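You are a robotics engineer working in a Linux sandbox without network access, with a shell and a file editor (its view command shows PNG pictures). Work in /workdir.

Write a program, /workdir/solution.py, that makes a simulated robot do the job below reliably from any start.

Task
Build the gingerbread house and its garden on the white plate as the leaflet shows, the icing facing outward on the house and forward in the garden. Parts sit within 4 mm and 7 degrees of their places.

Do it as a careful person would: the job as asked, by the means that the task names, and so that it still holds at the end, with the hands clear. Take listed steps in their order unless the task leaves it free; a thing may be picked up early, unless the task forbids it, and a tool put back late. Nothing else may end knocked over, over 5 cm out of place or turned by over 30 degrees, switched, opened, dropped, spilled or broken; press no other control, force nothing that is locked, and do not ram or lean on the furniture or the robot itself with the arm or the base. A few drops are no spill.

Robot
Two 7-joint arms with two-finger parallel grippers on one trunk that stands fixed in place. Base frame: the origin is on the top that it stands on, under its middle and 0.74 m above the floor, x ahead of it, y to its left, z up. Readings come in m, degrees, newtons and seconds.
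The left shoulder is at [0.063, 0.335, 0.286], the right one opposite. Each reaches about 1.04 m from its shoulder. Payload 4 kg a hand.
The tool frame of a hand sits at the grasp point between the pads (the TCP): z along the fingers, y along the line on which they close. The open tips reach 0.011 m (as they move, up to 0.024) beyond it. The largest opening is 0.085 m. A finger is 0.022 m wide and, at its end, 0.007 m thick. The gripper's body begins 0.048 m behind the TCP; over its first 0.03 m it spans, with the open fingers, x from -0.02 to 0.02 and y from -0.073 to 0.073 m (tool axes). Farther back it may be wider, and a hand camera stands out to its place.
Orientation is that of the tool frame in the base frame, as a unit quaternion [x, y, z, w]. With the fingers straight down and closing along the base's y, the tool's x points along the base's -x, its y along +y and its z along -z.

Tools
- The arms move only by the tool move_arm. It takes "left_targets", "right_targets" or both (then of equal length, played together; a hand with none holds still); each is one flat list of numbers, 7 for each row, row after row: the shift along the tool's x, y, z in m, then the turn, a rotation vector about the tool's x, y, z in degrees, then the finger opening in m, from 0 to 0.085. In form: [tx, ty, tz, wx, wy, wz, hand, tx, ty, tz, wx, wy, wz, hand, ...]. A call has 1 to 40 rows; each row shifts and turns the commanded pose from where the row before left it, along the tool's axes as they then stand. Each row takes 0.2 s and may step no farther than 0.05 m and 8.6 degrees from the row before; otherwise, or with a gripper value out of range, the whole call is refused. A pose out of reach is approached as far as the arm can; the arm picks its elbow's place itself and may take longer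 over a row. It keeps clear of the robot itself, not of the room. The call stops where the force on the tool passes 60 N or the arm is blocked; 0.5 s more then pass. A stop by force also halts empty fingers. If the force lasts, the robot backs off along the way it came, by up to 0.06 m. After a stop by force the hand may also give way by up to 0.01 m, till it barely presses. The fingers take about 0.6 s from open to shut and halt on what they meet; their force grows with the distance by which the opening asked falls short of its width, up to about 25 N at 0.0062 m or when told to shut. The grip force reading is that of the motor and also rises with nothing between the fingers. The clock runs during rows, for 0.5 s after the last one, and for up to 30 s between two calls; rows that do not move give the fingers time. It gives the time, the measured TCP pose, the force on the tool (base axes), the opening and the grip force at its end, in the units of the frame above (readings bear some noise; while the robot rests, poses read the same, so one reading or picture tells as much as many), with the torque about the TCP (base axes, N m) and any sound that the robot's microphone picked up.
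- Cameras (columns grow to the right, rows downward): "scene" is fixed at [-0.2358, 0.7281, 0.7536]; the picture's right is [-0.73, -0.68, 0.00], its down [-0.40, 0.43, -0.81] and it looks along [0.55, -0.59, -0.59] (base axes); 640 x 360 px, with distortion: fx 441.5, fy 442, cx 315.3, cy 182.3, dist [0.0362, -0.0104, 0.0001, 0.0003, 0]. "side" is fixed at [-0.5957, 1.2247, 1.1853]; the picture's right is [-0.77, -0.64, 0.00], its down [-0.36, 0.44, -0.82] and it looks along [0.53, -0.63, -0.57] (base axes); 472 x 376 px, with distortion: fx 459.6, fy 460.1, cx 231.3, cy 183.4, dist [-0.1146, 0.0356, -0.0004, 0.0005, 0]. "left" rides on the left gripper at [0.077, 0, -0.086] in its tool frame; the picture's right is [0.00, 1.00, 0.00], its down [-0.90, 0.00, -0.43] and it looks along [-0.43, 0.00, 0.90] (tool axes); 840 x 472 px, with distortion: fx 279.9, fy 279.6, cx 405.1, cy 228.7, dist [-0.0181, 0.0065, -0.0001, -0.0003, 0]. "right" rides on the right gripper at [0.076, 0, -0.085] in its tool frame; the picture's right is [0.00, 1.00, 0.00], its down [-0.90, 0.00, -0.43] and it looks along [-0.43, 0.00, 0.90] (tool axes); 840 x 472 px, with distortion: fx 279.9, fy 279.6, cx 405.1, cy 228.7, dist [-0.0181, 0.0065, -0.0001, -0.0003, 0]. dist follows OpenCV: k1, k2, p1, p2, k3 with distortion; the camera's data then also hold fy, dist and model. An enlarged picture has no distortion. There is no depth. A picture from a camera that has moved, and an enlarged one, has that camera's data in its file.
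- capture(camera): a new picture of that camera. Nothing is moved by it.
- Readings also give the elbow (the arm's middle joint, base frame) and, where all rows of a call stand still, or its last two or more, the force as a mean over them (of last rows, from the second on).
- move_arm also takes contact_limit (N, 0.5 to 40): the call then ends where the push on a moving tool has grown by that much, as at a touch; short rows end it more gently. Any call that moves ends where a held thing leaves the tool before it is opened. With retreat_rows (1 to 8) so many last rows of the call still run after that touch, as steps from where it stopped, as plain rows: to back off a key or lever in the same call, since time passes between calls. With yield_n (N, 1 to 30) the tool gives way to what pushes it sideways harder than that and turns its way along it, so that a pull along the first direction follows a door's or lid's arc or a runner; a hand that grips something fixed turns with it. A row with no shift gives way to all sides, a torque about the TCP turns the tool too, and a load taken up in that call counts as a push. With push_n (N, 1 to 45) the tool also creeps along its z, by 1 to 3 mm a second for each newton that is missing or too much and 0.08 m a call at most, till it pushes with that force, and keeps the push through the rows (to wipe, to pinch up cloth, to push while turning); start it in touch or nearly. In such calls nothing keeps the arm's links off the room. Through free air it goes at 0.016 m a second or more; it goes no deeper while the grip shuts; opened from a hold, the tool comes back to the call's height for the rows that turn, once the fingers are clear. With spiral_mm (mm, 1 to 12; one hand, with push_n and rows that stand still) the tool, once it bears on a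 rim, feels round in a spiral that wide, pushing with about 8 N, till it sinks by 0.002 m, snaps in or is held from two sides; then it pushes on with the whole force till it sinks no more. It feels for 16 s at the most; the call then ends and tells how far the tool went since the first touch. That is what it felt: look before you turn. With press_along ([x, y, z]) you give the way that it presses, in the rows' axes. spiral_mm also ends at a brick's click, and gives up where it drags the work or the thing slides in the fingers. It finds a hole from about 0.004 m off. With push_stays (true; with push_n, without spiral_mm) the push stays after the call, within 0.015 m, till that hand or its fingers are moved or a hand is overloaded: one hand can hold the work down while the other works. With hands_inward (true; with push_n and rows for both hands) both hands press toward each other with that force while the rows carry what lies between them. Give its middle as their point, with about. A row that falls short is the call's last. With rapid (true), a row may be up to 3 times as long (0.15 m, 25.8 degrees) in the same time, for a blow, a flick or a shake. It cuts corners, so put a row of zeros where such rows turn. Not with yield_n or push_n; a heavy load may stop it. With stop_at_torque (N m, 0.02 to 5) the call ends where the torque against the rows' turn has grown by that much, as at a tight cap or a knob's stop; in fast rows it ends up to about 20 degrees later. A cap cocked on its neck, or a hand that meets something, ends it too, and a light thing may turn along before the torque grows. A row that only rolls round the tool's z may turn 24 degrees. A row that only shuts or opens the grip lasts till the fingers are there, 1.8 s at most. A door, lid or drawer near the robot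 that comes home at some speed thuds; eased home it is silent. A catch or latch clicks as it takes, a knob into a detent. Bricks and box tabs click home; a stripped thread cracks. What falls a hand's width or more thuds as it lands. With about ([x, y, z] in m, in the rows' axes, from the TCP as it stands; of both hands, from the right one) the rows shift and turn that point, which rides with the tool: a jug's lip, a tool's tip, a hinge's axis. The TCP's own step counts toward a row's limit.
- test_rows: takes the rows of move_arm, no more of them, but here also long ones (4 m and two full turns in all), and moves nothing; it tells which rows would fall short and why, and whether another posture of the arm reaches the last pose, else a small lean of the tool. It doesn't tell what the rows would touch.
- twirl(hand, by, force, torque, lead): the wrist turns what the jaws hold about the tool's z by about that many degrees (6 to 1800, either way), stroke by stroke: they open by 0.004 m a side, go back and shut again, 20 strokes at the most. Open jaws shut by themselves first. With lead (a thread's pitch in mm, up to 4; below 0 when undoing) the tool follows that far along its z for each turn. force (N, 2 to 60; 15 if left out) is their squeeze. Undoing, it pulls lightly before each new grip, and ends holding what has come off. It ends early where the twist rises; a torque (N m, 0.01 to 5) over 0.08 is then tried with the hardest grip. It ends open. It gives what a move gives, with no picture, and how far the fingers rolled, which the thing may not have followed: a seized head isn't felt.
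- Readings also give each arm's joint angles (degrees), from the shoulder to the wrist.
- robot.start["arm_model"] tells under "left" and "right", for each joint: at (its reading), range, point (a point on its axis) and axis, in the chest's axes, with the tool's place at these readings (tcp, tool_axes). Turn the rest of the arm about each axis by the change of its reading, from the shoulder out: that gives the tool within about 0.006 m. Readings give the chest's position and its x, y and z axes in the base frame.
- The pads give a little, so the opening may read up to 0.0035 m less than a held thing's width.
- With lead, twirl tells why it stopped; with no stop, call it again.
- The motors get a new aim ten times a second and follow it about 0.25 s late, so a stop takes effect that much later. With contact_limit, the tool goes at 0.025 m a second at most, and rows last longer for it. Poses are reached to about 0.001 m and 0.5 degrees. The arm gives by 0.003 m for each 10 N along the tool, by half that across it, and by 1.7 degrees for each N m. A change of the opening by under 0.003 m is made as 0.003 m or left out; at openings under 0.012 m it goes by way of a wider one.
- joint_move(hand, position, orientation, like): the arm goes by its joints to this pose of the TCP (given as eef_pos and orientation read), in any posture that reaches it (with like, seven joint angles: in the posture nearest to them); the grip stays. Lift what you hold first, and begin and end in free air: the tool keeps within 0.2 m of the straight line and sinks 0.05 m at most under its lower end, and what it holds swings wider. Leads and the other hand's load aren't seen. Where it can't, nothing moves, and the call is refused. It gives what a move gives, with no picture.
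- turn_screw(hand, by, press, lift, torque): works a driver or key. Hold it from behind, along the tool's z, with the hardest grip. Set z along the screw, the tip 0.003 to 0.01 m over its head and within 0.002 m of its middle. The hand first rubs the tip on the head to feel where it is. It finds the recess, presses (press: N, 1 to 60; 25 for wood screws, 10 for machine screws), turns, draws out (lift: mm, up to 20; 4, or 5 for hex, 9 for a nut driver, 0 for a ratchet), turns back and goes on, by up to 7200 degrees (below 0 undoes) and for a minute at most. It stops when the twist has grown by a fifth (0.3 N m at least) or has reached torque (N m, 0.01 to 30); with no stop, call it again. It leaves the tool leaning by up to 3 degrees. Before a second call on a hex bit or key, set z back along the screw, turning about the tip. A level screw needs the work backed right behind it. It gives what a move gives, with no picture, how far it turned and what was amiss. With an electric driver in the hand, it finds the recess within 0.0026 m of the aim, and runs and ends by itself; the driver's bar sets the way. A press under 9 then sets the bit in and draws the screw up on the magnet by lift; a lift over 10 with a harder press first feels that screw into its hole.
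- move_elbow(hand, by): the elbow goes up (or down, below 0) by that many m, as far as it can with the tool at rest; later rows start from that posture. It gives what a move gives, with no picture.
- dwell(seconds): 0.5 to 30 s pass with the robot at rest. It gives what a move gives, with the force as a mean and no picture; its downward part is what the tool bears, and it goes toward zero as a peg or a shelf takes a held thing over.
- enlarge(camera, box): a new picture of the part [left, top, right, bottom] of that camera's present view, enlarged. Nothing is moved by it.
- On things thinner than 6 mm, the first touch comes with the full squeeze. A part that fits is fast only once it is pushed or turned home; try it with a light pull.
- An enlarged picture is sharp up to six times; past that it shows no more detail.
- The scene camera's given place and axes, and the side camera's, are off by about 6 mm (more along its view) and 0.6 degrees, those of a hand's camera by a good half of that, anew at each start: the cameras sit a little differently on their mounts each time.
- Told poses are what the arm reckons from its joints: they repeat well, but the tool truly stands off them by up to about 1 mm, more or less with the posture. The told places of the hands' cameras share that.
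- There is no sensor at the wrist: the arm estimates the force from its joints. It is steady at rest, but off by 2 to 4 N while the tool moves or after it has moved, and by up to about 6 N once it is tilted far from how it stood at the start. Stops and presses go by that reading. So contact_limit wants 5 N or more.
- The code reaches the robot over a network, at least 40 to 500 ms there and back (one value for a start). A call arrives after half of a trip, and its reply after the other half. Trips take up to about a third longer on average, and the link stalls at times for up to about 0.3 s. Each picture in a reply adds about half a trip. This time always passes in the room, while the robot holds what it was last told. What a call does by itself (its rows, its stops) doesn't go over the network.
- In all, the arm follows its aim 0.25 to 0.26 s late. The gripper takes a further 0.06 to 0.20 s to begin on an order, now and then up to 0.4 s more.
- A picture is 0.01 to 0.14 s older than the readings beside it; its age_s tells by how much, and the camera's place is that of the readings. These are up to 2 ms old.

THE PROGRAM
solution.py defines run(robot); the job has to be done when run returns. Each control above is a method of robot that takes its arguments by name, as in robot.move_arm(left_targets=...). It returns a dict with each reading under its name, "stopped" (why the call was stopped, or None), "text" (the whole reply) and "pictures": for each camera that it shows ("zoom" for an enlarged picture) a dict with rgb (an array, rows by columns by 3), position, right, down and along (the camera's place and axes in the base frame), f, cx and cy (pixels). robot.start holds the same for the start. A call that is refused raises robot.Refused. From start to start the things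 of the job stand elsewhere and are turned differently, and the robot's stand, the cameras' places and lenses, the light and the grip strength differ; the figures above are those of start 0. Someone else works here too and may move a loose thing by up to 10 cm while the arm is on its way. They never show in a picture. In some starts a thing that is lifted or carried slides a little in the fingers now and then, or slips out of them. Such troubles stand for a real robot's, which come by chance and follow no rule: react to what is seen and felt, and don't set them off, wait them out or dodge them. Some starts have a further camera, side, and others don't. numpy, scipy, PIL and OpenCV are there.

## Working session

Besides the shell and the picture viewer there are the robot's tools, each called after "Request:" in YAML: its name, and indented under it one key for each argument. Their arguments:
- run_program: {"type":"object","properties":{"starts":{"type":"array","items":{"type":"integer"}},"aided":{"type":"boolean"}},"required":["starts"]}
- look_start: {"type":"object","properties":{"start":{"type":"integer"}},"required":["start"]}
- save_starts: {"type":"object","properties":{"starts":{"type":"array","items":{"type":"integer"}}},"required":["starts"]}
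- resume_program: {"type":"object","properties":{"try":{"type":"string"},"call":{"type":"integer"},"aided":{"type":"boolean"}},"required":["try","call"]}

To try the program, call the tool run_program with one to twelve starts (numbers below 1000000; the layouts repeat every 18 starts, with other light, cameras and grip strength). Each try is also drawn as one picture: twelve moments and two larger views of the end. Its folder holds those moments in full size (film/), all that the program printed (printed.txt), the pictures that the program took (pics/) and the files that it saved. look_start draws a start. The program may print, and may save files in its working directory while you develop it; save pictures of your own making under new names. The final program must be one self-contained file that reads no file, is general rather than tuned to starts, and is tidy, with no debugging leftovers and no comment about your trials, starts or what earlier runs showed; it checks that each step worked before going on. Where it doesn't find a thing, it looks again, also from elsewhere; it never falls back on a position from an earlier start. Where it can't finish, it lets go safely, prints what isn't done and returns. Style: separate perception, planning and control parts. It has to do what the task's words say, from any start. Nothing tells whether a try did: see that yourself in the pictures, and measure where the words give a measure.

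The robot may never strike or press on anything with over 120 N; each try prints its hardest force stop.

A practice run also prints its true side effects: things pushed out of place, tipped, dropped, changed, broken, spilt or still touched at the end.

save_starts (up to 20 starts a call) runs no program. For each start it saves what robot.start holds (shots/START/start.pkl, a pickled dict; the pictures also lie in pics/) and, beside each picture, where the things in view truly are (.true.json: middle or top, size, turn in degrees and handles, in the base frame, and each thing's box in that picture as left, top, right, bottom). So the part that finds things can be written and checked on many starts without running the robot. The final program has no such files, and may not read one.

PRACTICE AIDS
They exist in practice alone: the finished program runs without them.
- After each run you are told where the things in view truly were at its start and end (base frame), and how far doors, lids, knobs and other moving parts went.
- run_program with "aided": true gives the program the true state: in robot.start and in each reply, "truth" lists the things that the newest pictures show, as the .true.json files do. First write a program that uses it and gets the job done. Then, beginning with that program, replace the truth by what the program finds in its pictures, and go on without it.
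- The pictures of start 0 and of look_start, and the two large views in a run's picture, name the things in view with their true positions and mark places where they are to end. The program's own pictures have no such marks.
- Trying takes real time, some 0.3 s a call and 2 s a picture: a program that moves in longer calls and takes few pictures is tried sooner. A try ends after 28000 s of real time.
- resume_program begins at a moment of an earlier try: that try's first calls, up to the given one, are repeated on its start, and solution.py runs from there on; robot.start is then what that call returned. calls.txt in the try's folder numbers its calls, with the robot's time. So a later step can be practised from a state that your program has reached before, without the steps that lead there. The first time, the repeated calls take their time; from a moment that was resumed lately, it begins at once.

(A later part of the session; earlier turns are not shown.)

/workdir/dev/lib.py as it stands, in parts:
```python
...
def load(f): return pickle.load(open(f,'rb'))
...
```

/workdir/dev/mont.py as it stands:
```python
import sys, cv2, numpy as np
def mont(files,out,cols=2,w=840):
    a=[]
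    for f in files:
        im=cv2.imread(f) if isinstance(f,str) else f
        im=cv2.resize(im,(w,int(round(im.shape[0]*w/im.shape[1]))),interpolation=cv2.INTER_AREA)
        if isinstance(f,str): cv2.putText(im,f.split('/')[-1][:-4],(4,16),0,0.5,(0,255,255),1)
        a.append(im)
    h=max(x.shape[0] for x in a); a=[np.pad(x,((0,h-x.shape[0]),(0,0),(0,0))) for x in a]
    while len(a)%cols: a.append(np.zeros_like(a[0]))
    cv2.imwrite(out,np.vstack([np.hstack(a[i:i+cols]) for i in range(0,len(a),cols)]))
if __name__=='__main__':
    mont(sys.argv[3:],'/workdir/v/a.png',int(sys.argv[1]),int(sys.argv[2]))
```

```bash
cd /workdir; grep -v '   >' runs/014_start2/log.txt | cut -c1-190 | head -135
```

```text
[  18 c8] plate [ 0.26 -0.01  0.02] -86.12 1.0
[  53 c18] cal left 4 [262.41  -6.54  17.45] -86.36 1.0 [-0.52 -2.18  0.33 -0.01 -0.18  0.21]
[  86 c30] cal right 4 [261.46  -6.85  17.04] -86.26 1.0 [ 0.39 -5.2  -3.41 -0.21  0.04 -0.37]
[ 101 c37]    found fence [ 313.4  -236.     23.49] -98.46 q 0.95 True
[ 101 c37]    found fence [ 228.84 -223.48   23.52] -98.36 q 0.93 True
[ 101 c37]    found gingerbread man [ 383.52 -412.65   38.78] -98.33 q 0.92 True
[ 101 c37]    found yellow lollipop [ 224.34 -323.06   38.12] 156.3 q 0.87 True
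[ 101 c37]    found red lollipop [ 253.63 -358.5    15.2 ] -8.31 q 0.90 True
[ 101 c37]    found tree [ 408.7  -243.04   41.67] -97.7 q 0.83 True
[ 101 c37]    found tree [ 396.16 -327.55   41.86] -98.23 q 0.81 True
[ 101 c37]    found candy stick [ 248.71 -402.1    23.07] 171.68 q 0.70 True
[ 122 c46]    found roof [266.49 248.47  12.73] -0.08 q 0.98 True
[ 122 c46]    found side wall [299.61 384.03  35.95] -90.12 q 0.96 True
[ 122 c46]    found roof [410.79 248.22  12.72] -0.0 q 0.96 True
[ 122 c46]    found side wall [234.38 384.12  36.72] -90.11 q 0.93 True
[ 122 c46]    found door gable [369.87 385.19  61.06] -90.07 q 0.80 True
[ 122 c46]    found window gable [445.04 385.1   61.25] -90.3 q 0.74 True
[ 122 c46] == window gable by left cost 1.2
[ 136 c51]   pick look q 0.82 [ 1.29 -0.16  1.24 -0.1  -0.24  0.21]
[ 137 c53]   pick look q 0.80 [-0.19  0.1   1.76  0.09 -0.4   0.05]
[ 141 c55]   at grasp [ 0.1   0.04  0.27  0.27 -0.1  -0.05]
[ 142 c56]    grip 8.3 -> 7.7 0.0 N
[ 144 c57]    grip 6.8 -> 7.1 0.1 N
[ 146 c58]    grip 6.4 -> 6.8 1.2 N
[ 148 c59]    grip 6.3 -> 6.8 3.7 N
[ 152 c61]   lifted gap 6.8 force 3.8
[ 166 c66]   watcher True [ 0.21 -0.06  0.25]
[ 166 c68]    part q 0.84 [(162, 205), (171, 193)] [-0.15  0.15 -1.74  0.2   0.74  0.31] from seat [  0.41   0.35 149.44   0.17   0.51   0.11]
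[ 171 c71]    plate left q 1.00 n 473 [ 0.78 -0.39 -0.05 -0.1   0.01 -0.03]
[ 171 c72]    plate right q 0.98 n 475 [-0.33  0.94  0.02 -0.08  0.09 -0.01]
[ 171 c72]    part q 0.85 [(171, 204), (162, 187)] [-1.6   0.31  0.75  0.02  0.17 -0.12] from seat [-0.59  0.1  28.58 -0.16  0.29  0.1 ]
[ 174 c75]    plate left q 1.00 n 449 [ 0.66 -0.35 -0.16 -0.09  0.02 -0.04]
[ 174 c76]    plate right q 0.99 n 500 [-0.36  0.9   0.13 -0.1   0.08  0.  ]
[ 174 c76]    part q 0.88 [(183, 207), (162, 187)] [ 0.43 -0.03 -0.78  0.12 -0.31  0.12] from seat [ 0.62  0.17 14.3   0.2  -0.26  0.15]
[ 176 c77]     h 13.5 lag 0.3 push -0.6 [-0.17 -0.48  0.3  -0.11  0.08  0.15] F [ 1.2  0.1 -0.8] g 6.8/3.3
[ 176 c78]     h 12.7 lag -0.2 push -1.0 [-0.17 -0.38 -0.2  -0.11  0.08  0.15] F [ 0.8  0.2 -1.2] g 6.8/3.9
[ 177 c79]     h 12.0 lag 0.4 push -0.8 [-0.17 -0.37  0.4  -0.11  0.07 -0.34] F [ 1.2  0.5 -1. ] g 6.8/3.5
[ 178 c80]     h 9.7 lag -0.1 push -2.3 [-0.12  1.11 -0.1   0.2  -0.26  0.32] F [ 1.6  0.2 -2.5] g 7.1/3.6
[ 179 c81]     h 7.5 lag 0.3 push -2.1 [ 0.66  0.19  0.3   0.12 -0.17  0.07] F [ 1.7  0.5 -2.3] g 6.8/4.1
[ 180 c82]     h 4.5 lag 0.6 push -0.3 [ 0.51 -0.15  0.6  -0.03 -0.01 -0.09] F [ 0.  -0.7 -0.5] g 7.1/4.0
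[ 182 c83]     h 0.6 lag 0.4 push -0.8 [ 0.21 -0.14  0.4  -0.03 -0.01 -0.09] F [-0.1 -0.1 -1. ] g 7.1/4.1
[ 182 c84]    plate left q 0.99 n 405 [ 0.82 -0.42 -0.1  -0.07  0.02 -0.03]
[ 182 c85]    plate right q 0.99 n 433 [-0.32  0.9   0.12 -0.09  0.09 -0.  ]
[ 182 c85]    part q 0.85 [(163, 189), (100, 121)] [-0.22  0.72 -0.06  0.26  0.2   0.24] from seat [0.14 0.51 0.86 0.25 0.19 0.14]
[ 186 c88]    plate left q 1.00 n 397 [ 0.66 -0.22 -0.11 -0.03  0.04 -0.04]
[ 186 c89]    plate right q 0.99 n 516 [-0.34  0.88  0.09 -0.09  0.09 -0.  ]
[ 186 c89]    part q 0.90 [(191, 206), (118, 138)] [-0.23  0.2  -0.62  0.06  0.13  0.16] from seat [-0.03  0.2   0.25  0.09  0.15  0.07]
[ 192 c92] STATE 1
[ 192 c92] == side wall by right cost 1.7
[ 210 c99]   pick look q 1.00 [-0.16 -0.68  1.36 -0.   -0.17  0.14]
[ 212 c101]   pick look q 1.00 [-0.2   0.    0.14 -0.01  0.17  0.01]
[ 216 c103]   at grasp [-0.27 -0.44  0.04 -0.03  0.02 -0.24]
[ 217 c104]    grip 8.3 -> 9.3 0.0 N
[ 219 c105]    grip 8.3 -> 8.4 0.0 N
[ 221 c106]    grip 7.5 -> 6.8 0.6 N
[ 222 c107]    grip 6.4 -> 6.8 3.8 N
[ 226 c109]   lifted gap 6.8 force 3.1
[ 240 c115]   watcher True [-0.    0.29  0.15]
[ 240 c117]    part q 0.79 [(101, 140), (116, 134)] [-0.84  1.23 -0.59  2.09 -0.09 -0.14] from seat [  7.58   1.38 151.41   2.17  -0.09   0.09]
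[ 246 c120]    plate right q 0.99 n 197 [-0.8  -0.15  0.28 -0.06 -0.02 -0.03]
[ 246 c121]    plate left q 1.00 n 324 [-0.77  0.55 -0.71  0.   -0.01  0.07]
[ 246 c121]    part q 0.87 [(109, 137), (135, 142)] [ 1.97 -0.1   0.01 -0.34  0.03 -0.15] from seat [10.04  0.94 27.48 -0.19  0.06 -0.14]
[ 249 c124]    plate right q 0.99 n 173 [-0.67 -0.    0.12 -0.05 -0.01 -0.01]
[ 249 c125]    plate left q 0.95 n 287 [-0.79  0.56 -0.7  -0.01 -0.01  0.08]
[ 249 c125]    part q 0.87 [(125, 140), (117, 138)] [-0.35 -0.21  0.45 -0.18  0.15  0.24] from seat [ 0.28  0.2  14.85  0.03 -0.16  0.36]
[ 250 c126]     h 13.5 lag -0.4 push 0.7 [ 0.45 -0.26 -0.45 -0.03 -0.16  0.02] F [ 1.  -0.8  2.1] g 6.8/3.7
[ 251 c127]     h 12.7 lag 0.5 push 0.6 [ 0.45 -0.28  0.45 -0.05 -0.16 -0.09] F [ 1.  -0.8  2. ] g 6.8/3.4
[ 252 c128]     h 12.0 lag 0.4 push 0.0 [-0.36  0.2   0.37  0.34  0.19  0.07] F [ 0.7 -0.6  1.4] g 6.8/3.6
[ 253 c129]     h 9.7 lag -0.3 push -0.7 [-0.25  0.08 -0.32 -0.26  0.21 -0.05] F [ 0.5 -1.   0.7] g 7.1/3.8
[ 254 c130]     h 7.5 lag -0.2 push -0.5 [ 0.07  0.11 -0.25  0.1  -0.16  0.12] F [ 0.9 -0.1  0.9] g 7.1/3.3
[ 255 c131]     h 4.5 lag -0.5 push -0.7 [ 0.19  0.29 -0.53 -0.16  0.09 -0.07] F [ 0.2 -0.8  0.7] g 7.1/3.7
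[ 256 c132]     h 0.6 lag -0.0 push -1.3 [ 0.63 -0.55 -0.03  0.09  0.08  0.  ] F [ 0.  -0.4  0.1] g 7.1/4.4
[ 256 c133]    plate right q 0.94 n 194 [-0.68 -0.3   0.07 -0.07  0.07 -0.03]
[ 256 c134]    plate left q 0.99 n 324 [-0.96  0.53 -0.65  0.03 -0.04  0.08]
[ 256 c134]    part q 0.82 [(94, 96), (57, 89)] [ 0.04  0.07 -0.02 -0.23 -0.22  0.01] from seat [ 0.38 -0.47  0.55 -0.07 -0.11  0.04]
[ 261 c137]    plate right q 1.00 n 262 [-0.53 -0.36  0.04 -0.07  0.14 -0.03]
[ 261 c138]    plate left q 1.00 n 352 [-0.87  0.51 -0.65  0.04 -0.04  0.08]
[ 261 c138]    part q 0.82 [(87, 106), (87, 106)] [ 0.    0.43 -0.32 -0.01 -0.12 -0.  ] from seat [ 0.28 -0.25  0.22  0.22 -0.02  0.02]
[ 267 c141] STATE 2
[ 267 c141] == side wall by left cost 3.7
[ 279 c147]   pick look q 0.92 [-0.95  0.84  1.45  0.24 -0.17  0.11]
[ 281 c149]   pick look q 0.83 [-0.64 -0.17  1.69 -0.05 -0.11  0.05]
[ 284 c151]   at grasp [ 0.03  0.06 -0.22 -0.31 -0.06 -0.1 ]
[ 286 c152]    grip 8.3 -> 7.7 0.2 N
[ 288 c153]    grip 6.8 -> 7.1 0.1 N
[ 290 c154]    grip 6.4 -> 6.8 1.2 N
[ 292 c155]    grip 6.3 -> 6.8 3.9 N
[ 296 c157]   lifted gap 6.8 force 4.0
[ 315 c165]   watcher True [ 0.   -0.29  0.16]
[ 315 c167]    part q 0.85 [(112, 154), (132, 134)] [ 1.49 -0.34 -1.69 -0.67 -0.28 -0.04] from seat [ -7.33   0.52 148.77  -0.13  -0.47   0.26]
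[ 321 c170]    plate left q 1.00 n 151 [ 0.32 -0.77 -0.75 -0.05 -0.06 -0.01]
[ 321 c171]    plate right q 0.99 n 301 [ 0.95  0.35 -1.04  0.02  0.04 -0.05]
[ 321 c171]    part q 0.69 [(114, 153), (90, 142)] [-0.17 -0.93  1.12 -0.61 -0.14 -0.13] from seat [-7.51  0.04 29.36 -0.42 -0.2   0.06]
[ 324 c174]    plate left q 0.99 n 146 [ 0.11 -0.94 -0.6  -0.05  0.    0.02]
[ 324 c175]    plate right q 0.89 n 287 [ 0.89  0.32 -1.01  0.02  0.04 -0.05]
[ 324 c175]    part q 0.72 [(127, 154), (85, 139)] [-0.17  0.86 -1.07  0.91  0.21  0.13] from seat [ 0.19  0.31 13.37  0.72  0.23 -0.13]
[ 325 c176]     h 13.5 lag 0.2 push 0.8 [ 0.57 -0.11  0.18 -0.11  0.02 -0.05] F [0.5 0.2 0. ] g 6.8/4.0
[ 326 c177]     h 12.7 lag -0.3 push 0.5 [ 0.39  0.19 -0.32 -0.13  0.02  0.06] F [ 0.8  0.2 -0.3] g 6.8/4.0
[ 327 c178]     h 12.0 lag 0.2 push -0.2 [-0.04 -0.38  0.22  0.1  -0.32 -0.01] F [ 1.9 -0.7 -1. ] g 6.8/3.3
[ 328 c179]     h 9.7 lag -0.2 push 0.2 [-0.7   0.22 -0.22 -0.25  0.03  0.04] F [ 2.4  0.1 -0.6] g 6.8/3.6
[ 329 c180]     h 7.5 lag 0.2 push 1.7 [-0.78 -0.34  0.17 -0.13  0.14  0.06] F [1.  0.4 0.9] g 6.8/3.0
[ 330 c181]     h 4.5 lag 0.2 push -0.4 [0.37 0.17 0.18 0.34 0.01 0.03] F [ 0.3 -0.2 -1.2] g 6.8/3.5
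[ 331 c182]     h 0.6 lag -0.1 push -0.3 [ 0.47  0.06 -0.12  0.34  0.01  0.03] F [ 1.  -0.3 -1.1] g 6.8/3.9
[ 331 c183]    plate left q 0.99 n 192 [ 0.18 -0.52 -0.6  -0.05 -0.01 -0.02]
[ 331 c184]    plate right q 0.99 n 281 [ 1.01  0.33 -0.97  0.04  0.06 -0.07]
[ 331 c184]    part q 0.71 [(127, 144), (40, 91)] [ 0.41  0.07  0.14 -0.31 -0.12 -0.24] from seat [ 0.49  0.23  0.61  0.04 -0.1  -0.16]
[ 335 c187]    plate left q 1.00 n 206 [ 0.04 -0.73 -0.66 -0.04 -0.    0.02]
[ 335 c188]    plate right q 0.99 n 280 [ 1.    0.34 -0.98  0.04  0.05 -0.07]
[ 335 c188]    part q 0.60 [(112, 144), (37, 106)] [ 0.26  0.25 -0.31 -0.24 -0.05  0.01] from seat [ 0.51  0.24  0.22  0.1  -0.03  0.04]
[ 342 c191] STATE 3
[ 342 c191] == door gable by left cost 0.3
[ 349 c196]   pick look q 0.89 [-1.02 -0.44  2.57 -0.12  0.1  -0.  ]
[ 350 c198]   pick look q 0.87 [ 1.51  0.21  3.04  0.09  0.22 -0.02]
[ 354 c200]   at grasp [-0.02  0.13  0.19  0.13 -0.11  0.07]
[ 355 c201]    grip 8.3 -> 7.7 0.1 N
[ 357 c202]    grip 6.8 -> 7.1 0.1 N
[ 359 c203]    grip 6.4 -> 7.1 3.0 N
[ 363 c205]   lifted gap 6.8 force 3.0
[ 375 c210]   watcher True [ 0.21 -0.06  0.24]
[ 375 c212]    part q 0.83 [(153, 202), (175, 193)] [-1.59  0.54 -3.83  0.18 -0.31 -0.18] from seat [ -0.77  -4.86 147.14   0.49  -0.43  -0.19]
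[ 381 c215]    plate left q 0.95 n 366 [ 0.92 -0.75 -0.41 -0.06  0.06 -0.08]
[ 381 c216]    plate right q 1.00 n 228 [-0.78  0.86 -0.22 -0.08  0.06  0.02]
[ 381 c216]    part q 0.88 [(183, 207), (148, 168)] [ 1.72 -0.23  0.5  -0.08  0.12  0.17] from seat [ 0.5  -5.23 28.33 -0.   -0.03  0.06]
[ 384 c219]    plate left q 0.96 n 308 [ 0.74 -0.58 -0.28 -0.08 -0.   -0.04]
[ 384 c220]    plate right q 0.99 n 194 [-0.85  0.88 -0.15 -0.11  0.04  0.05]
[ 384 c220]    part q 0.80 [(178, 207), (111, 154)] [-0.16  0.11 -0.23  0.03  0.02  0.03] from seat [-0.69 -0.6  13.56  0.05  0.05  0.05]
[ 385 c221]     h 13.5 lag 0.2 push -0.8 [0.16 0.15 0.16 0.05 0.05 0.05] F [ 0.1  0.4 -1.3] g 6.8/2.1
[ 386 c222]     h 12.7 lag -0.6 push -0.5 [ 0.06  0.26 -0.64  0.05  0.05  0.05] F [-0.5  0.3 -1. ] g 6.8/2.7
[ 387 c223]     h 12.0 lag 0.3 push -0.5 [0.16 0.25 0.26 0.05 0.05 0.05] F [-0.5  0.4 -1. ] g 6.8/2.6
[ 388 c224]     h 9.7 lag -0.0 push 0.3 [-1.03  0.43 -0.04  0.05  0.05  0.05] F [ 0.5  0.6 -0.2] g 6.8/2.8
[ 389 c225]     h 7.5 lag -0.4 push 0.9 [-0.04  0.27 -0.44  0.05  0.05 -0.35] F [0.1 0.3 0.4] g 7.1/2.8
[ 390 c226]     h 4.5 lag -0.3 push 1.3 [ 0.16  0.16 -0.34  0.05  0.05 -0.35] F [ 0.4 -0.7  0.8] g 7.1/2.8
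[ 391 c227]     h 0.6 lag -0.2 push 0.2 [-0.07 -0.23 -0.24  0.05  0.05  0.21] F [ 1.1 -0.1 -0.3] g 6.8/2.7
[ 391 c228]    plate left q 0.96 n 288 [ 0.7  -0.51 -0.42 -0.15  0.01 -0.05]
[ 391 c229]    plate right q 1.00 n 224 [-0.75  0.88 -0.08 -0.11  0.06  0.02]
```

View /workdir/runs/014_start2/film.png

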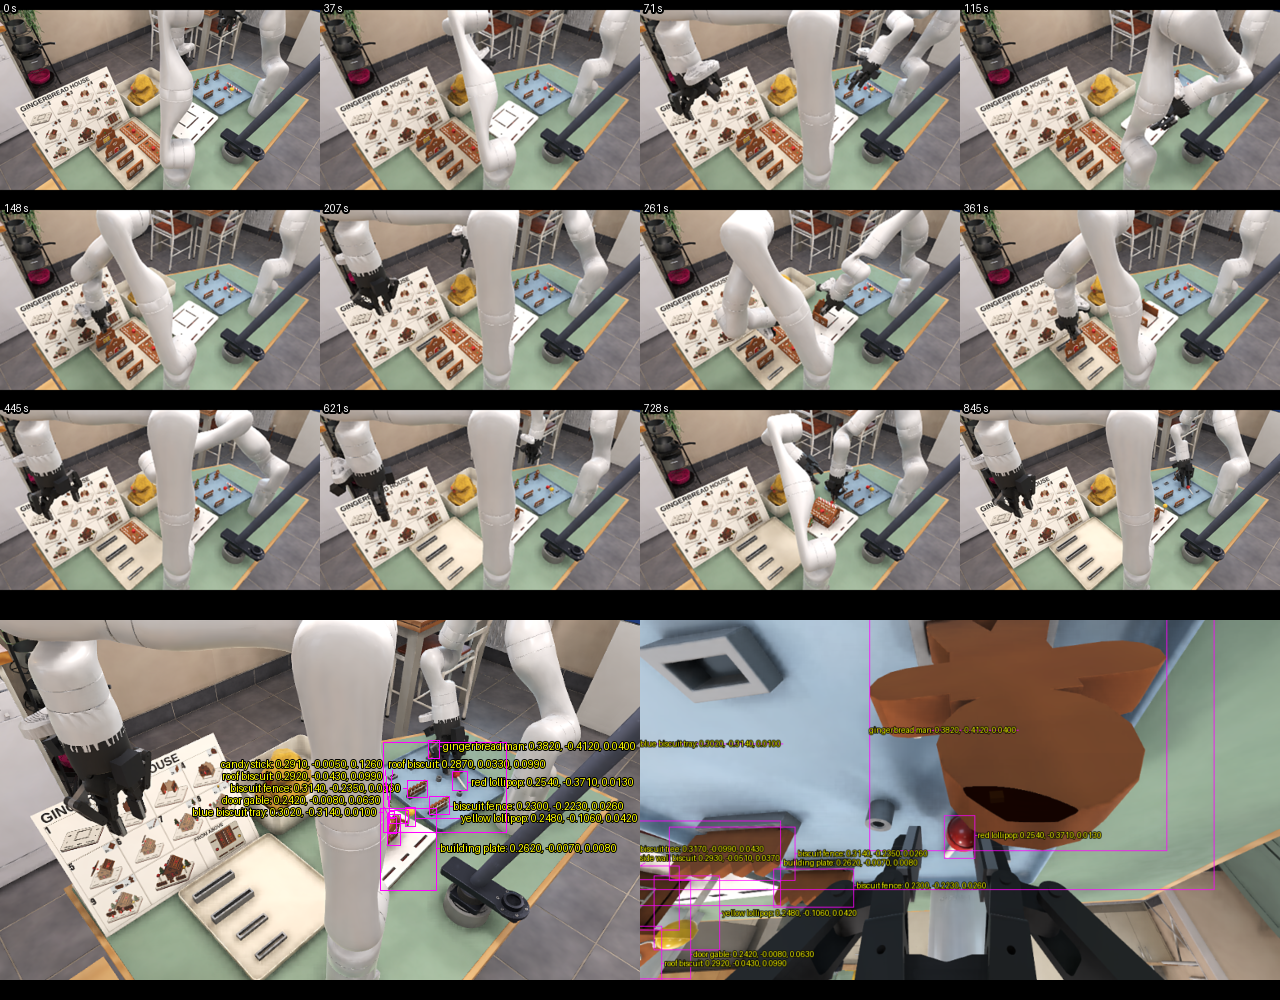

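```bash
cd /workdir; cat > dev/ls.py <<'EOF'
import sys,re
# compact log view: ls.py log from to [all]
t0,t1=float(sys.argv[2]),float(sys.argv[3]); last=''
for l in open(sys.argv[1]):
    m=re.match(r'\[ *(\d+) c(\d+)\]',l)
    if m and not t0<=int(m.group(1))<=t1: continue
    l=re.sub(r' +',' ',l.rstrip())
    if '] >' in l: last+=' '+l.split()[-1][:4]; continue
    if 'all' not in sys.argv and ('] plate ' in l or '] grip' in l or '] h ' in l or '] at grasp' in l): continue
    print(l[:200]+last); last=''
EOF
python3 dev/ls.py runs/014_start2/log.txt 392 900; grep -c '  h ' runs/014_start*/log.txt
```

```text
[ 396 c233] part q 0.79 [(165, 206), (87, 113)] [-0.5 0.04 -0.42 -0.11 0.05 -0.14] from seat [-0.5 -0.21 0.16 -0.01 0.03 0.09] k062 k063
[ 402 c236] STATE 4
[ 402 c236] == roof by right cost 4.2
[ 419 c242] pick look q 1.00 [-0.78 -1.5 0.65 -0.86 -0.05 -0.2 ] k064
[ 421 c244] pick look q 1.00 [ 0.01 -0.43 -0.09 -0.04 -0. -0.06] k065
[ 437 c253] lifted gap 16.7 force 3.2
[ 449 c259] watcher True [0.21 0.21 0.15]
[ 449 c261] part q 0.81 [(158, 178), (122, 168)] [ 0.14 -1.17 0.17 -0.34 -0.49 0.69] from seat [ 0.51 -79.27 -52.59 -0.4 -0.62 0.66] k066 k067
[ 454 c265] part q 0.71 [(153, 178), (87, 160)] [-0.53 -0.15 0.11 0.8 0.33 -0.61] from seat [ -0.5 -24.19 -0.92 0.59 0.52 -0.72] k068 k069
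[ 457 c269] part q 0.75 [(152, 178), (99, 155)] [ 0.03 0.45 0.37 -0.11 -0. -0.06] from seat [ -0.41 -12.47 0.01 0.02 -0.1 -0.22] k070 k071
[ 464 c278] part q 0.69 [(148, 176), (77, 150)] [ 0.04 0.02 0.14 -0.12 0.25 -0.16] from seat [-0.35 -0.83 -0.15 -0.13 0.39 0.16] k072 k073
[ 469 c282] part q 0.77 [(169, 192), (115, 178)] [-0.09 0.5 0.64 -0.01 -0.02 -0.12] from seat [-0.28 -0.34 0.35 -0.01 0.09 0.19] k074 k075
[ 474 c284] STATE 5
[ 474 c284] == roof by right cost 4.5
[ 486 c289] pick look q 1.00 [-1.5 -1.81 1.3 -0.66 -0.07 -0.32] k076
[ 488 c291] pick look q 0.99 [ 0.12 -0.12 0.1 -0.05 -0.02 -0.16] k077
[ 506 c301] lifted gap 16.7 force 3.6
[ 524 c307] watcher True [0.2 0.12 0.12]
[ 524 c309] part q 0.91 [(135, 171), (218, 218)] [ 0.27 -0.54 0.48 0.5 0.2 0.27] from seat [ 0.1 -78.92 -52.69 0.38 0.28 0.54] k078 k079
[ 529 c313] part q 0.85 [(124, 170), (215, 227)] [-0.16 -0.25 -0.35 -0.2 0.01 -0.01] from seat [ 0.09 -25.3 -0.8 -0.12 0.18 -0.15] k080 k081
[ 532 c317] part q 0.74 [(121, 170), (169, 222)] [ 0. -0.07 0.2 0.16 0.06 -0.1 ] from seat [ 0.39 -12.39 0.13 0.4 -0.11 -0.05] k082 k083
[ 540 c326] part q 0.58 [(117, 169), (101, 208)] [-0.49 -0.03 -0.26 -0.86 0.07 0.29] from seat [-0.04 -0.72 -0.78 -0.87 0.27 0.14] k084 k085
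[ 544 c330] part q 0.55 [(102, 193), (125, 222)] [-0.05 0.5 0.24 -0.37 -0.06 0.43] from seat [ 0.1 -0.19 -0.26 -0.36 0.11 0.29] k086 k087
[ 551 c333] STATE 6
[ 551 c333] == candy stick by right cost 3.8
[ 561 c338] pick look q 0.90 [ 0.38 0.27 -1.43 0. 0.85 -0.11] k088
[ 563 c340] pick look q 0.89 [ 0.12 -0.02 0.03 -0.01 0.33 -0.01] k089
[ 575 c347] lifted gap 10.9 force 3.4
[ 587 c352] watcher True [0. 0.23 0.12]
[ 587 c354] part q 0.64 [(101, 147), (83, 139)] [-1.7 -0.52 0.24 0.05 -1.63 -0.38] from seat [-1.39 -0.52 33.53 0.09 -1.37 -0.61] k090 k091
[ 592 c358] part q 0.74 [(117, 148), (96, 138)] [ 1.61 0.01 -0.15 0.02 0.17 0.08] from seat [ 2.62 0.48 19.74 0.27 0.02 -0.07] k092 k093
[ 595 c362] part q 0.83 [(116, 142), (118, 140)] [ 0.25 -0.44 -0.43 -0.02 -0.02 0.08] from seat [ 0.58 -0.04 6.58 -0.11 -0.32 -0.03] k094 k095
[ 600 c368] part q 0.86 [(133, 151), (112, 134)] [-0.31 0.56 0.95 -0.01 -0.15 0.03] from seat [-0.63 0.48 2.73 0.23 -0.01 0.02] k096 k097
[ 604 c372] part q 0.78 [(156, 162), (98, 162)] [-0.42 -0.09 -1.51 0.08 -0.14 -0.12] from seat [-0.85 -0.05 0.17 0.31 -0.01 -0.13] k098 k099
[ 611 c375] STATE 7
[ 611 c375] == tree by right cost 0.2
[ 621 c379] pick look q 0.67 [-0.31 0.36 0.92 0.51 0.13 0.77] k100
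[ 623 c381] pick look q 0.97 [ 0.13 0.78 -0.49 1.19 -0.55 1.28] k101
[ 639 c390] lifted gap 6.8 force 4.5
[ 648 c394] watcher True [0.2 0.05 0.16]
[ 648 c396] part q 0.74 [(53, 96), (106, 118)] [ 0.07 -1.24 0.54 -0.62 0.19 -0.66] from seat [ -4.98 -1.76 152.45 -0.51 0.02 -0.94] k102 k103
[ 653 c400] part q 0.75 [(50, 96), (102, 108)] [-1.01 -0.07 0.26 0.23 0.72 -0.41] from seat [-5.37 -0.08 28.09 0.3 0.78 -0.55] k104 k105
[ 656 c404] part q 0.82 [(65, 94), (100, 107)] [-0.22 0.04 0.04 -0.14 0.1 0.15] from seat [ 0.2 -0.13 15.14 -0.28 -0. 0.23] k106 k107
[ 664 c413] part q 0.83 [(63, 83), (73, 80)] [ 0.05 -0.04 -0.2 -0.33 0.49 -0.68] from seat [-0.31 -0.42 0.56 -0.27 0.69 -0.6 ] k108 k109
[ 669 c417] part q 0.81 [(69, 89), (86, 103)] [ 0.03 -0.37 -0.01 -0.72 1.16 -0.55] from seat [-0.54 -0.39 0.45 -0.64 1.35 -0.49] k110 k111
[ 674 c419] STATE 8
[ 674 c419] == tree by right cost 0.3
[ 684 c423] pick look q 0.71 [-0.58 -1.04 0.41 -0.87 -0.18 0.73] k112
[ 686 c425] pick look q 0.78 [ 0.54 -0.72 0.96 -0.39 -0.45 0.92] k113
[ 698 c432] lifted gap 6.8 force 2.3
[ 706 c436] watcher True [0.18 0.1 0.16]
[ 706 c438] part q 0.70 [(48, 98), (102, 117)] [ 1.19 0.06 -0.87 0.06 0.17 -0.5 ] from seat [ 5.84 -0.28 151.28 -0.05 -0.11 -0.56] k114 k115
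[ 712 c442] part q 0.83 [(65, 94), (96, 101)] [-1.76 0.3 1.19 0.42 0.84 -0.89] from seat [ 4. 0.25 28.73 0.36 0.75 -0.88] k116 k117
[ 716 c446] part q 0.81 [(92, 117), (79, 94)] [-0.11 -0.05 -0.31 0.24 0.42 -0.87] from seat [-0.42 0.1 14.39 0.16 0.61 -0.93] k118 k119
[ 722 c454] part q 0.81 [(78, 105), (86, 98)] [ 0.58 0.83 1.75 0.21 -1.1 0.5 ] from seat [ 1.58 0.46 17.02 0.18 -1.13 0.62] k120 k121
[ 728 c461] part q 0.73 [(77, 128), (86, 95)] [-0.33 -0.43 -0.17 -0.2 0.45 -0.22] from seat [ 0.22 -0.42 15.46 -0.17 0.29 -0.08] k122 k123
[ 736 c470] part q 0.86 [(81, 95), (55, 64)] [-0.88 0.06 -0.08 0.26 0.79 -0.47] from seat [-0.32 0.29 1.4 0.24 0.47 -0.54] k124 k125
[ 740 c474] part q 0.84 [(74, 85), (75, 93)] [-1.93 0.2 -0.22 0.77 1.49 0.49] from seat [-1.34 0.38 0.99 0.74 1.19 0.43] k126 k127
[ 748 c477] STATE 9
[ 748 c477] == yellow lollipop by left cost 0.3
[ 766 c484] pick look q 0.72 [-0.4 -0.34 -0.11 -0.43 0.78 0.21] k128
[ 767 c486] pick look q 0.85 [-0.81 1.42 2.64 0.37 -0.41 0.44] k129
[ 784 c495] lifted gap 23.2 force 2.6
[ 798 c501] watcher True [0.2 0. 0.16]
[ 798 c503] part q 0.81 [(89, 112), (86, 103)] [ 0.84 -0.45 -2.06 5.44 2.68 -0.06] from seat [ 0.69 -0.77 146.93 5.47 2.71 -0.24] k130 k131
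[ 804 c507] part q 0.89 [(97, 112), (84, 92)] [-0.46 0.19 0.8 -0.16 -0.31 -0.15] from seat [-0.48 -1.22 28.24 -0.34 -0.21 -0.11] k132 k133
[ 807 c511] part q 0.91 [(99, 112), (83, 89)] [ 0.04 0.16 0.2 -0.14 0.05 -0.1 ] from seat [ 0.01 0.7 13.95 0.11 0.14 -0.23] k134 k135
[ 815 c520] part q 0.84 [(74, 90), (54, 62)] [ 0.33 -0.75 -0.87 -0.35 -0.18 -0.08] from seat [-0.02 -0.52 0.77 -0.31 -0.04 -0.28] k136 k137
[ 820 c524] part q 0.83 [(69, 84), (75, 90)] [ 1.26 -0.03 -0.67 0.08 -0.64 -0.1 ] from seat [ 0.52 -0.08 0.79 0.17 -0.47 -0.32] k138 k139
[ 826 c527] STATE 10
[ 826 c527] == red lollipop by right cost 9.0
[ 839 c533] pick look q 0.36 [ 1.48 -1.83 8.55 6.51 -0.05 -0.95] k140
[ 841 c535] pick look q 0.35 [ 1.9 -0.37 -1.96 1.21 -0.3 -0.18] k141
[ 845 c537] STOPPED right stopped in row 2 (right hand): the force on the tool changed by as much as was asked; the commanded pose now lies on the row's line, as far along as the tool got [-1.2 -2.2 2
[ 845 c537] TROUBLE the fingers met something beside the red lollipop
runs/014_start2/log.txt:76
runs/014_start4/log.txt:78
```

```bash
cd /workdir; grep -n 'STATE\|==\|TEXT\|STOP' runs/014_start4/log.txt | cut -c1-150; python3 dev/ls.py runs/014_start4/log.txt 455 530 all
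```

```text
33:[  98 c45] == window gable by left cost 1.1
77:[ 167 c91] STATE 1
78:[ 167 c91] == side wall by right cost 1.7
120:[ 238 c140] STATE 2
121:[ 238 c140] == side wall by left cost 3.8
162:[ 304 c187] STATE 3
163:[ 304 c187] == door gable by left cost 0.3
214:[ 366 c239] STATE 4
215:[ 366 c239] == roof by right cost 4.2
257:[ 437 c286] STATE 5
258:[ 437 c286] == roof by right cost 4.2
301:[ 500 c333] STATE 6
302:[ 500 c333] == candy stick by right cost 2.9
[ 455 c297] grip 17.8 -> 17.5 0.0 N
[ 457 c298] grip 16.6 -> 17.3 1.7 N
[ 459 c299] grip 16.5 -> 17.3 0.2 N
[ 461 c300] grip 16.4 -> 17.3 3.2 N
[ 465 c302] lifted gap 17.3 force 3.3
[ 475 c307] watcher True [0.21 0.21 0.15]
[ 475 c309] part q 0.64 [(95, 169), (132, 186)] [-0.16 -1.63 0.08 1.68 -0.01 -1.14] from seat [ -0.18 -80.84 -54.35 1.6 -0.19 -1.28] k080 k081
[ 480 c312] plate right q 1.00 n 142 [ 0.78 0.14 0.39 -0.16 -0.04 -0.16]
[ 480 c313] plate left q 0.99 n 135 [ 1.49 -0.18 0.89 0.09 -0.1 -0.04]
[ 480 c313] part q 0.60 [(119, 170), (90, 181)] [ 0.76 1.51 0.63 -1.8 -0.14 1.16] from seat [ 0.28 -23.96 1.51 -1.59 -0.02 0.82] k082 k083
[ 482 c316] plate right q 1.00 n 121 [ 0.94 0.2 0.49 -0.15 -0.05 -0.24]
[ 482 c317] plate left q 0.99 n 142 [ 1.41 -0.19 1. 0.09 -0.11 -0.04]
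[ 482 c317] part q 0.52 [(123, 171), (60, 184)] [ 0.43 0.33 -0.41 0.14 0.58 0.58] from seat [ 0.63 -11.44 -0.61 0.07 0.54 0.53] k084 k085
[ 484 c318] h 11.5 lag -1.0 push -0.7 [-0.17 0.98 0.02 0.06 -0.17 -0.11] F [0.3 0.3 1.2] g 17.3/3.6
[ 485 c319] h 10.7 lag -0.1 push -0.8 [-0.07 0.11 -0.06 0.06 -0.17 -0.11] F [0.3 0.2 1.2] g 17.3/3.7
[ 486 c320] h 10.0 lag -0.3 push -0.3 [-0.1 0.35 0.16 0.12 0.35 0.33] F [-0.3 0.1 2. ] g 17.3/2.6
[ 487 c321] h 7.7 lag -0.2 push -0.4 [ 0.47 0.16 0.64 0.21 -0.16 -0.16] F [ 0. -0.7 2.7] g 17.3/3.6
[ 488 c322] h 5.5 lag -0.4 push -1.4 [-0.25 0.46 -0.31 -0.39 0.19 0.09] F [0. 0.4 0.1] g 17.3/3.7
[ 489 c323] h 2.5 lag -0.2 push -1.1 [ 0.02 0.23 -0.18 -0.26 0.21 0.17] F [-0.3 -0.3 1.2] g 17.3/3.5
[ 490 c324] h 1.0 lag -0.8 push -1.3 [ 0.17 0.83 -0.42 0.02 -0.42 0.04] F [ 1.3 -0.1 0.9] g 17.3/3.3
[ 490 c325] plate right q 0.99 n 114 [ 0.71 0.2 0.47 -0.17 -0.03 -0.29]
[ 490 c326] plate left q 0.99 n 136 [ 1.45 -0.17 1. 0.09 -0.11 -0.03]
[ 490 c326] part q 0.43 [(121, 170), (29, 182)] [-0.2 -0.35 0.05 -1.02 0.12 0.22] from seat [-0.08 -0.39 -0.52 -1.01 -0.33 0.21] k086 k087
[ 494 c329] plate right q 0.98 n 131 [ 0.54 0.25 0.92 -0.15 -0.06 -0.26]
[ 494 c330] plate left q 0.99 n 135 [ 1.45 -0.26 0.99 0.09 -0.11 -0.03]
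[ 494 c330] part q 0.42 [(98, 192), (67, 202)] [ 0.11 0.28 0.75 -0.37 0.11 1.59] from seat [ 0.23 0.71 0.33 -0.33 -0.33 1.62] k088 k089
[ 500 c333] STATE 6
[ 500 c333] == candy stick by right cost 2.9
[ 509 c338] pick look q 0.90 [-1.29 -0.69 -0.73 0. -0.18 -0.07] k090
[ 511 c340] pick look q 0.89 [-0.82 -0.25 -2.97 -0.02 -1.14 0.01] k091
[ 514 c342] at grasp [-0.49 -0.27 0.22 0.09 -0.03 0.15]
[ 516 c343] grip 12.4 -> 12.7 0.0 N
[ 517 c344] grip 10.7 -> 10.8 0.2 N
[ 519 c345] grip 9.8 -> 10.8 3.8 N
[ 523 c347] lifted gap 10.8 force 2.8
```

```bash
cd /workdir; python3 dev/ls.py runs/014_start4/log.txt 523 560 all | grep -v '] plate'; cd runs/014_start4; python3 ../../dev/mont.py 3 640 k084*.jpg k085*.jpg k087*.jpg k089*.jpg k091*.jpg k096*.jpg k097*.jpg k098*.jpg k099*.jpg
```

```text
[ 523 c347] lifted gap 10.8 force 2.8
[ 533 c352] watcher True [0. 0.23 0.12]
[ 533 c354] part q 0.58 [(83, 145), (79, 133)] [ 1.11 -1.2 2.88 -0.1 0.65 0.08] from seat [ 0.56 -0.5 38.18 0.09 0.64 -0.14] k092 k093
[ 539 c358] part q 0.66 [(105, 151), (82, 132)] [ 0.81 0.8 -0.12 -0.03 0.67 -0.06] from seat [ 0.16 0.42 20.11 0.12 0.56 -0.26] k094 k095
[ 542 c362] part q 0.80 [(118, 146), (104, 132)] [ 0.2 -0.36 0.34 0.03 0.03 0.04] from seat [ 0.22 0.25 7.14 0.08 -0.14 -0.18] k096 k097
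[ 543 c363] h 6.0 lag -0.5 push -0.3 [-0.02 -0.64 -0.46 0.08 -0.14 -0.18] F [0.8 0.3 1.6] g 10.8/3.3
[ 544 c364] h 5.2 lag 0.4 push 0.5 [ 0.1 -0.83 0.45 -0.12 0.09 0.18] F [ 0.6 -0.7 2.4] g 10.8/3.3
[ 545 c365] h 4.5 lag 0.5 push -0.0 [ 0.13 -0.33 0.55 -0.12 0.09 0.18] F [0. 0.1 1.9] g 10.8/3.1
[ 546 c366] h 2.2 lag 2.5 push 4.0 [ 0.09 0.1 2.55 -0.36 -0.01 0.08] F [ 0.1 -1.6 5.9] g 10.8/3.7
[ 546 c369] part q 0.79 [(122, 148), (100, 132)] [ 0.02 0.09 -0.23 0.02 -0.02 -0.05] from seat [ 0.21 0.83 6.69 0.5 -0.07 0.05] k098 k099
[ 548 c370] h 6.0 lag 0.5 push 0.3 [-0.84 0.26 0.5 0.12 0.28 -0.49] F [ 0.7 -1.6 1. ] g 10.8/3.7
[ 549 c371] h 5.2 lag 0.1 push -0.1 [ 0.14 -0.64 0.1 -0.31 -0.05 -0. ] F [ 1. -0.5 0.6] g 10.8/2.8
[ 550 c372] h 4.5 lag 0.1 push 0.7 [ 0.01 0.57 0.1 -0.32 -0.05 -0.12] F [ 1.3 -2.1 1.4] g 10.8/3.6
[ 551 c373] h 2.2 lag 2.3 push 4.3 [ 1.29 0.63 2.29 0.38 -0.29 0.06] F [ 0.3 -0.8 5. ] g 10.8/3.2
[ 552 c376] part q 0.82 [(119, 146), (108, 131)] [-0.31 -0.38 0.51 0.03 -0.09 0.07] from seat [-0.37 -0.06 7.62 0.17 0.11 0.14] k100 k101
[ 553 c377] h 6.0 lag 0.4 push 0.6 [-0.47 -0.05 0.42 0.17 0.11 0.14] F [ 0.8 -0.5 1.2] g 10.8/3.4
[ 554 c378] h 5.2 lag 0.0 push 1.8 [-0.36 0.04 0.02 0.17 0.11 0.14] F [0.6 0. 2.4] g 10.8/3.0
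[ 555 c379] h 4.5 lag 0.5 push 3.3 [-0.03 -0.1 0.53 -0.56 0.02 -0.38] F [ 1.3 -0.6 3.9] g 10.8/3.0
[ 556 c380] h 2.2 lag 2.8 push 4.5 [ 0.74 -0.45 2.8 0.03 -0.57 0.15] F [ 0.9 -2.4 5.1] g 10.8/3.6
[ 557 c383] part q 0.83 [(124, 146), (108, 132)] [ 0.52 0.27 0.29 0.03 0.21 -0.03] from seat [-0.03 0.15 7.22 0.07 0.3 0.12] k102 k103
[ 559 c384] h 6.0 lag 0.7 push 1.6 [ 0.06 -0.06 0.72 0.07 0.3 0.12] F [ 1.4 -1.2 0.9] g 10.8/2.9
[ 559 c385] h 5.2 lag 0.3 push 1.8 [-0.13 -0.02 0.32 -0.21 -0.04 -0.44] F [ 1.7 -0.3 1.1] g 10.8/3.0
[ 560 c386] h 4.5 lag 0.8 push 4.3 [ 0.18 -0.07 0.82 -0.29 -0.04 0.03] F [ 1.6 -0.7 3.6] g 10.8/2.8
```

View /workdir/v/a.png

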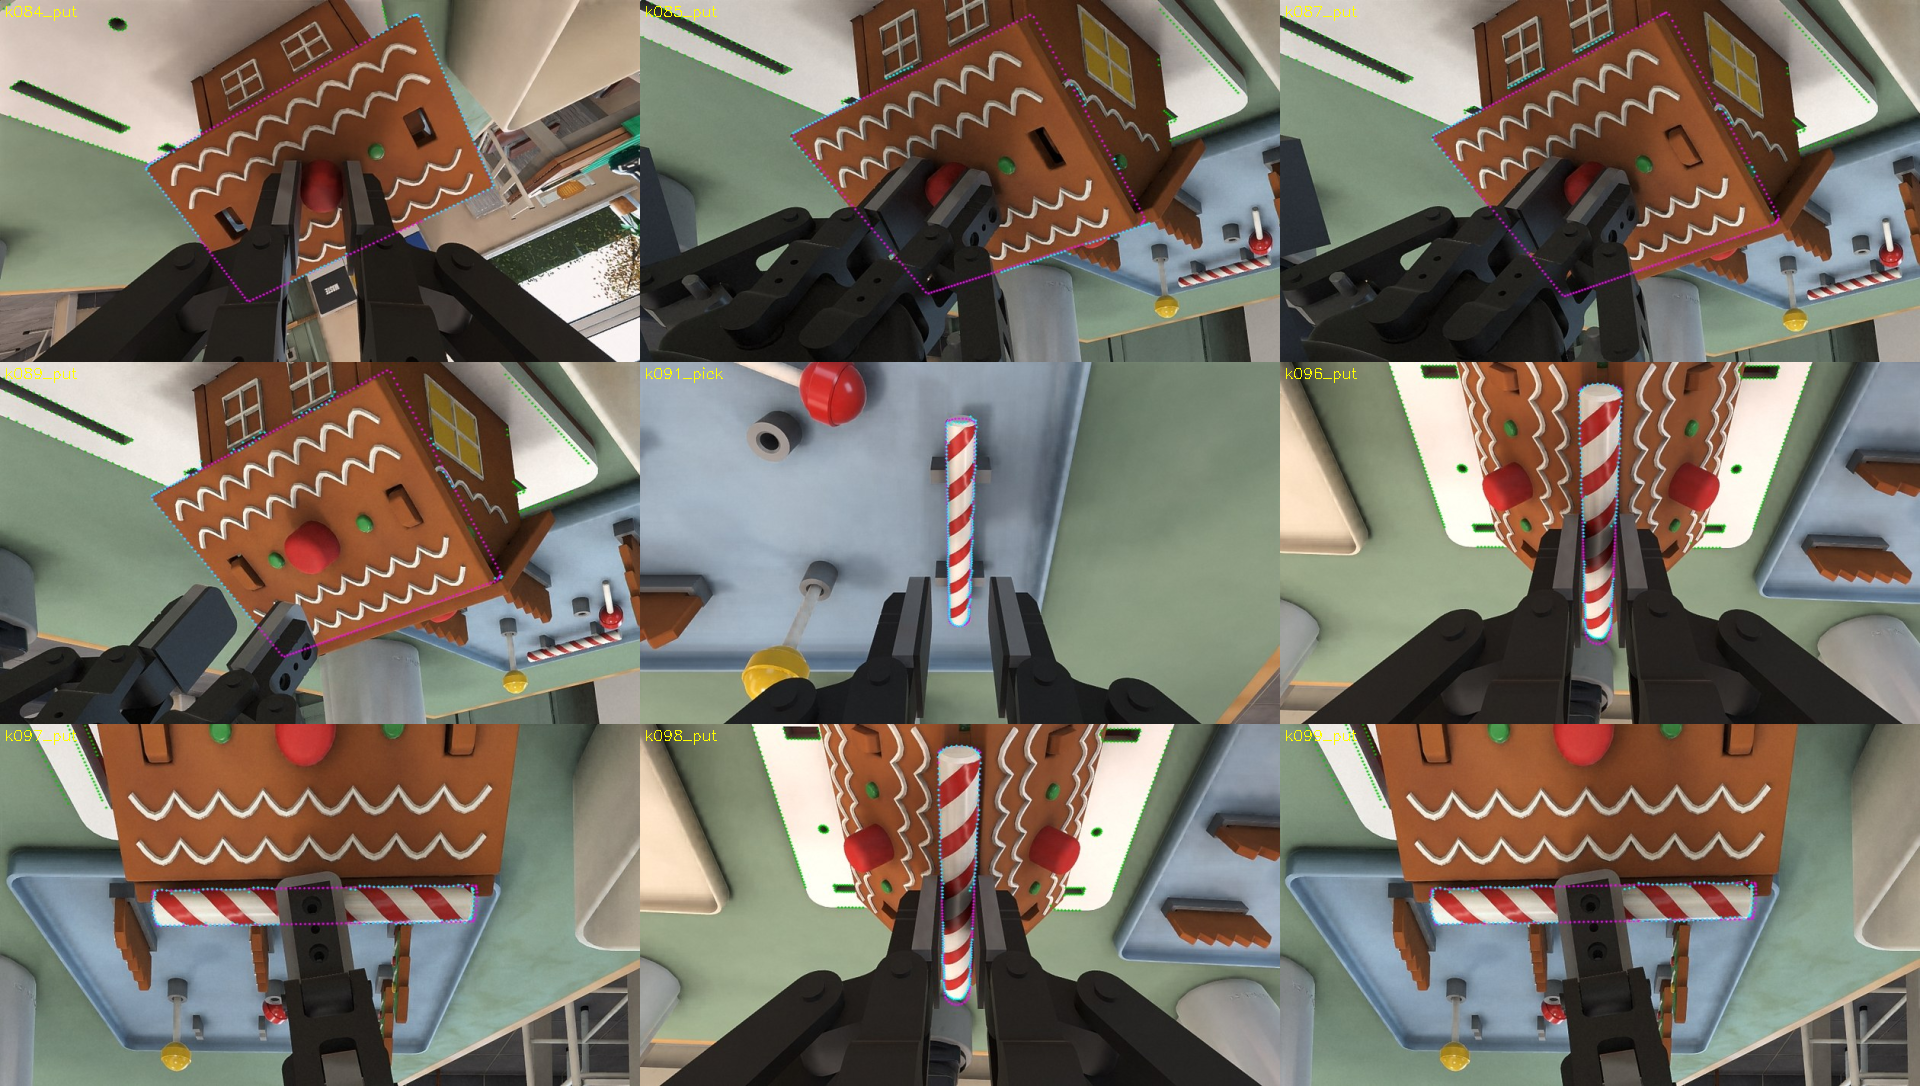

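```bash
cd /workdir/dev; cat > tr.py <<'EOF'
import sys,glob,pickle,numpy as np
# truth changes over kept pictures
for d in sys.argv[1:]:
    last={}
    for f in sorted(glob.glob(d+'/k*.pkl')):
        tr=pickle.load(open(f,'rb'))['truth'] or []
        for t in tr:
            if t['name'] in ('red lollipop','building plate','blue biscuit tray') or 'tray' in t['name']:
                v=(t['centre'],t.get('yaw'),t.get('tilt'))
                o=last.get(t['name'])
                if o is None or np.abs(np.subtract(o[0],v[0])).max()>0.0015 or abs(o[1]-v[1])>2: print(d[-10:],f.split('/')[-1],t['name'],v); last[t['name']]=v
EOF
python3 tr.py ../runs/014_start2 ../runs/014_start4; cd ../runs/014_start2;  python3 ../../dev/mont.py 3 640 k089*.jpg k101*.jpg k113*.jpg k129*.jpg k140*.jpg k141*.jpg k118*.jpg k119*.jpg k134*.jpg k135*.jpg k016*.jpg k017*.jpg
```

```text
014_start2 k001_view.pkl building plate ([0.262, -0.007, 0.008], -86.0, 0)
014_start2 k001_view.pkl red lollipop ([0.258, -0.36, 0.014], 82.0, 81)
014_start2 k002_view.pkl cream biscuit tray ([0.339, 0.319, 0.013], -90.0, 0)
014_start2 k006_view.pkl blue biscuit tray ([0.302, -0.315, 0.01], -98.0, 0)
014_start2 k090_put.pkl red lollipop ([0.255, -0.372, 0.014], 176.0, 81)
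014_start4 k001_view.pkl building plate ([0.309, -0.017, 0.008], -87.0, 0)
014_start4 k001_view.pkl red lollipop ([0.331, -0.34, 0.014], -19.0, 81)
014_start4 k003_view.pkl cream biscuit tray ([0.339, 0.319, 0.013], -90.0, 0)
014_start4 k006_view.pkl blue biscuit tray ([0.3, -0.315, 0.01], -91.0, 0)
014_start4 k092_put.pkl red lollipop ([0.319, -0.334, 0.014], 86.0, 81)
```

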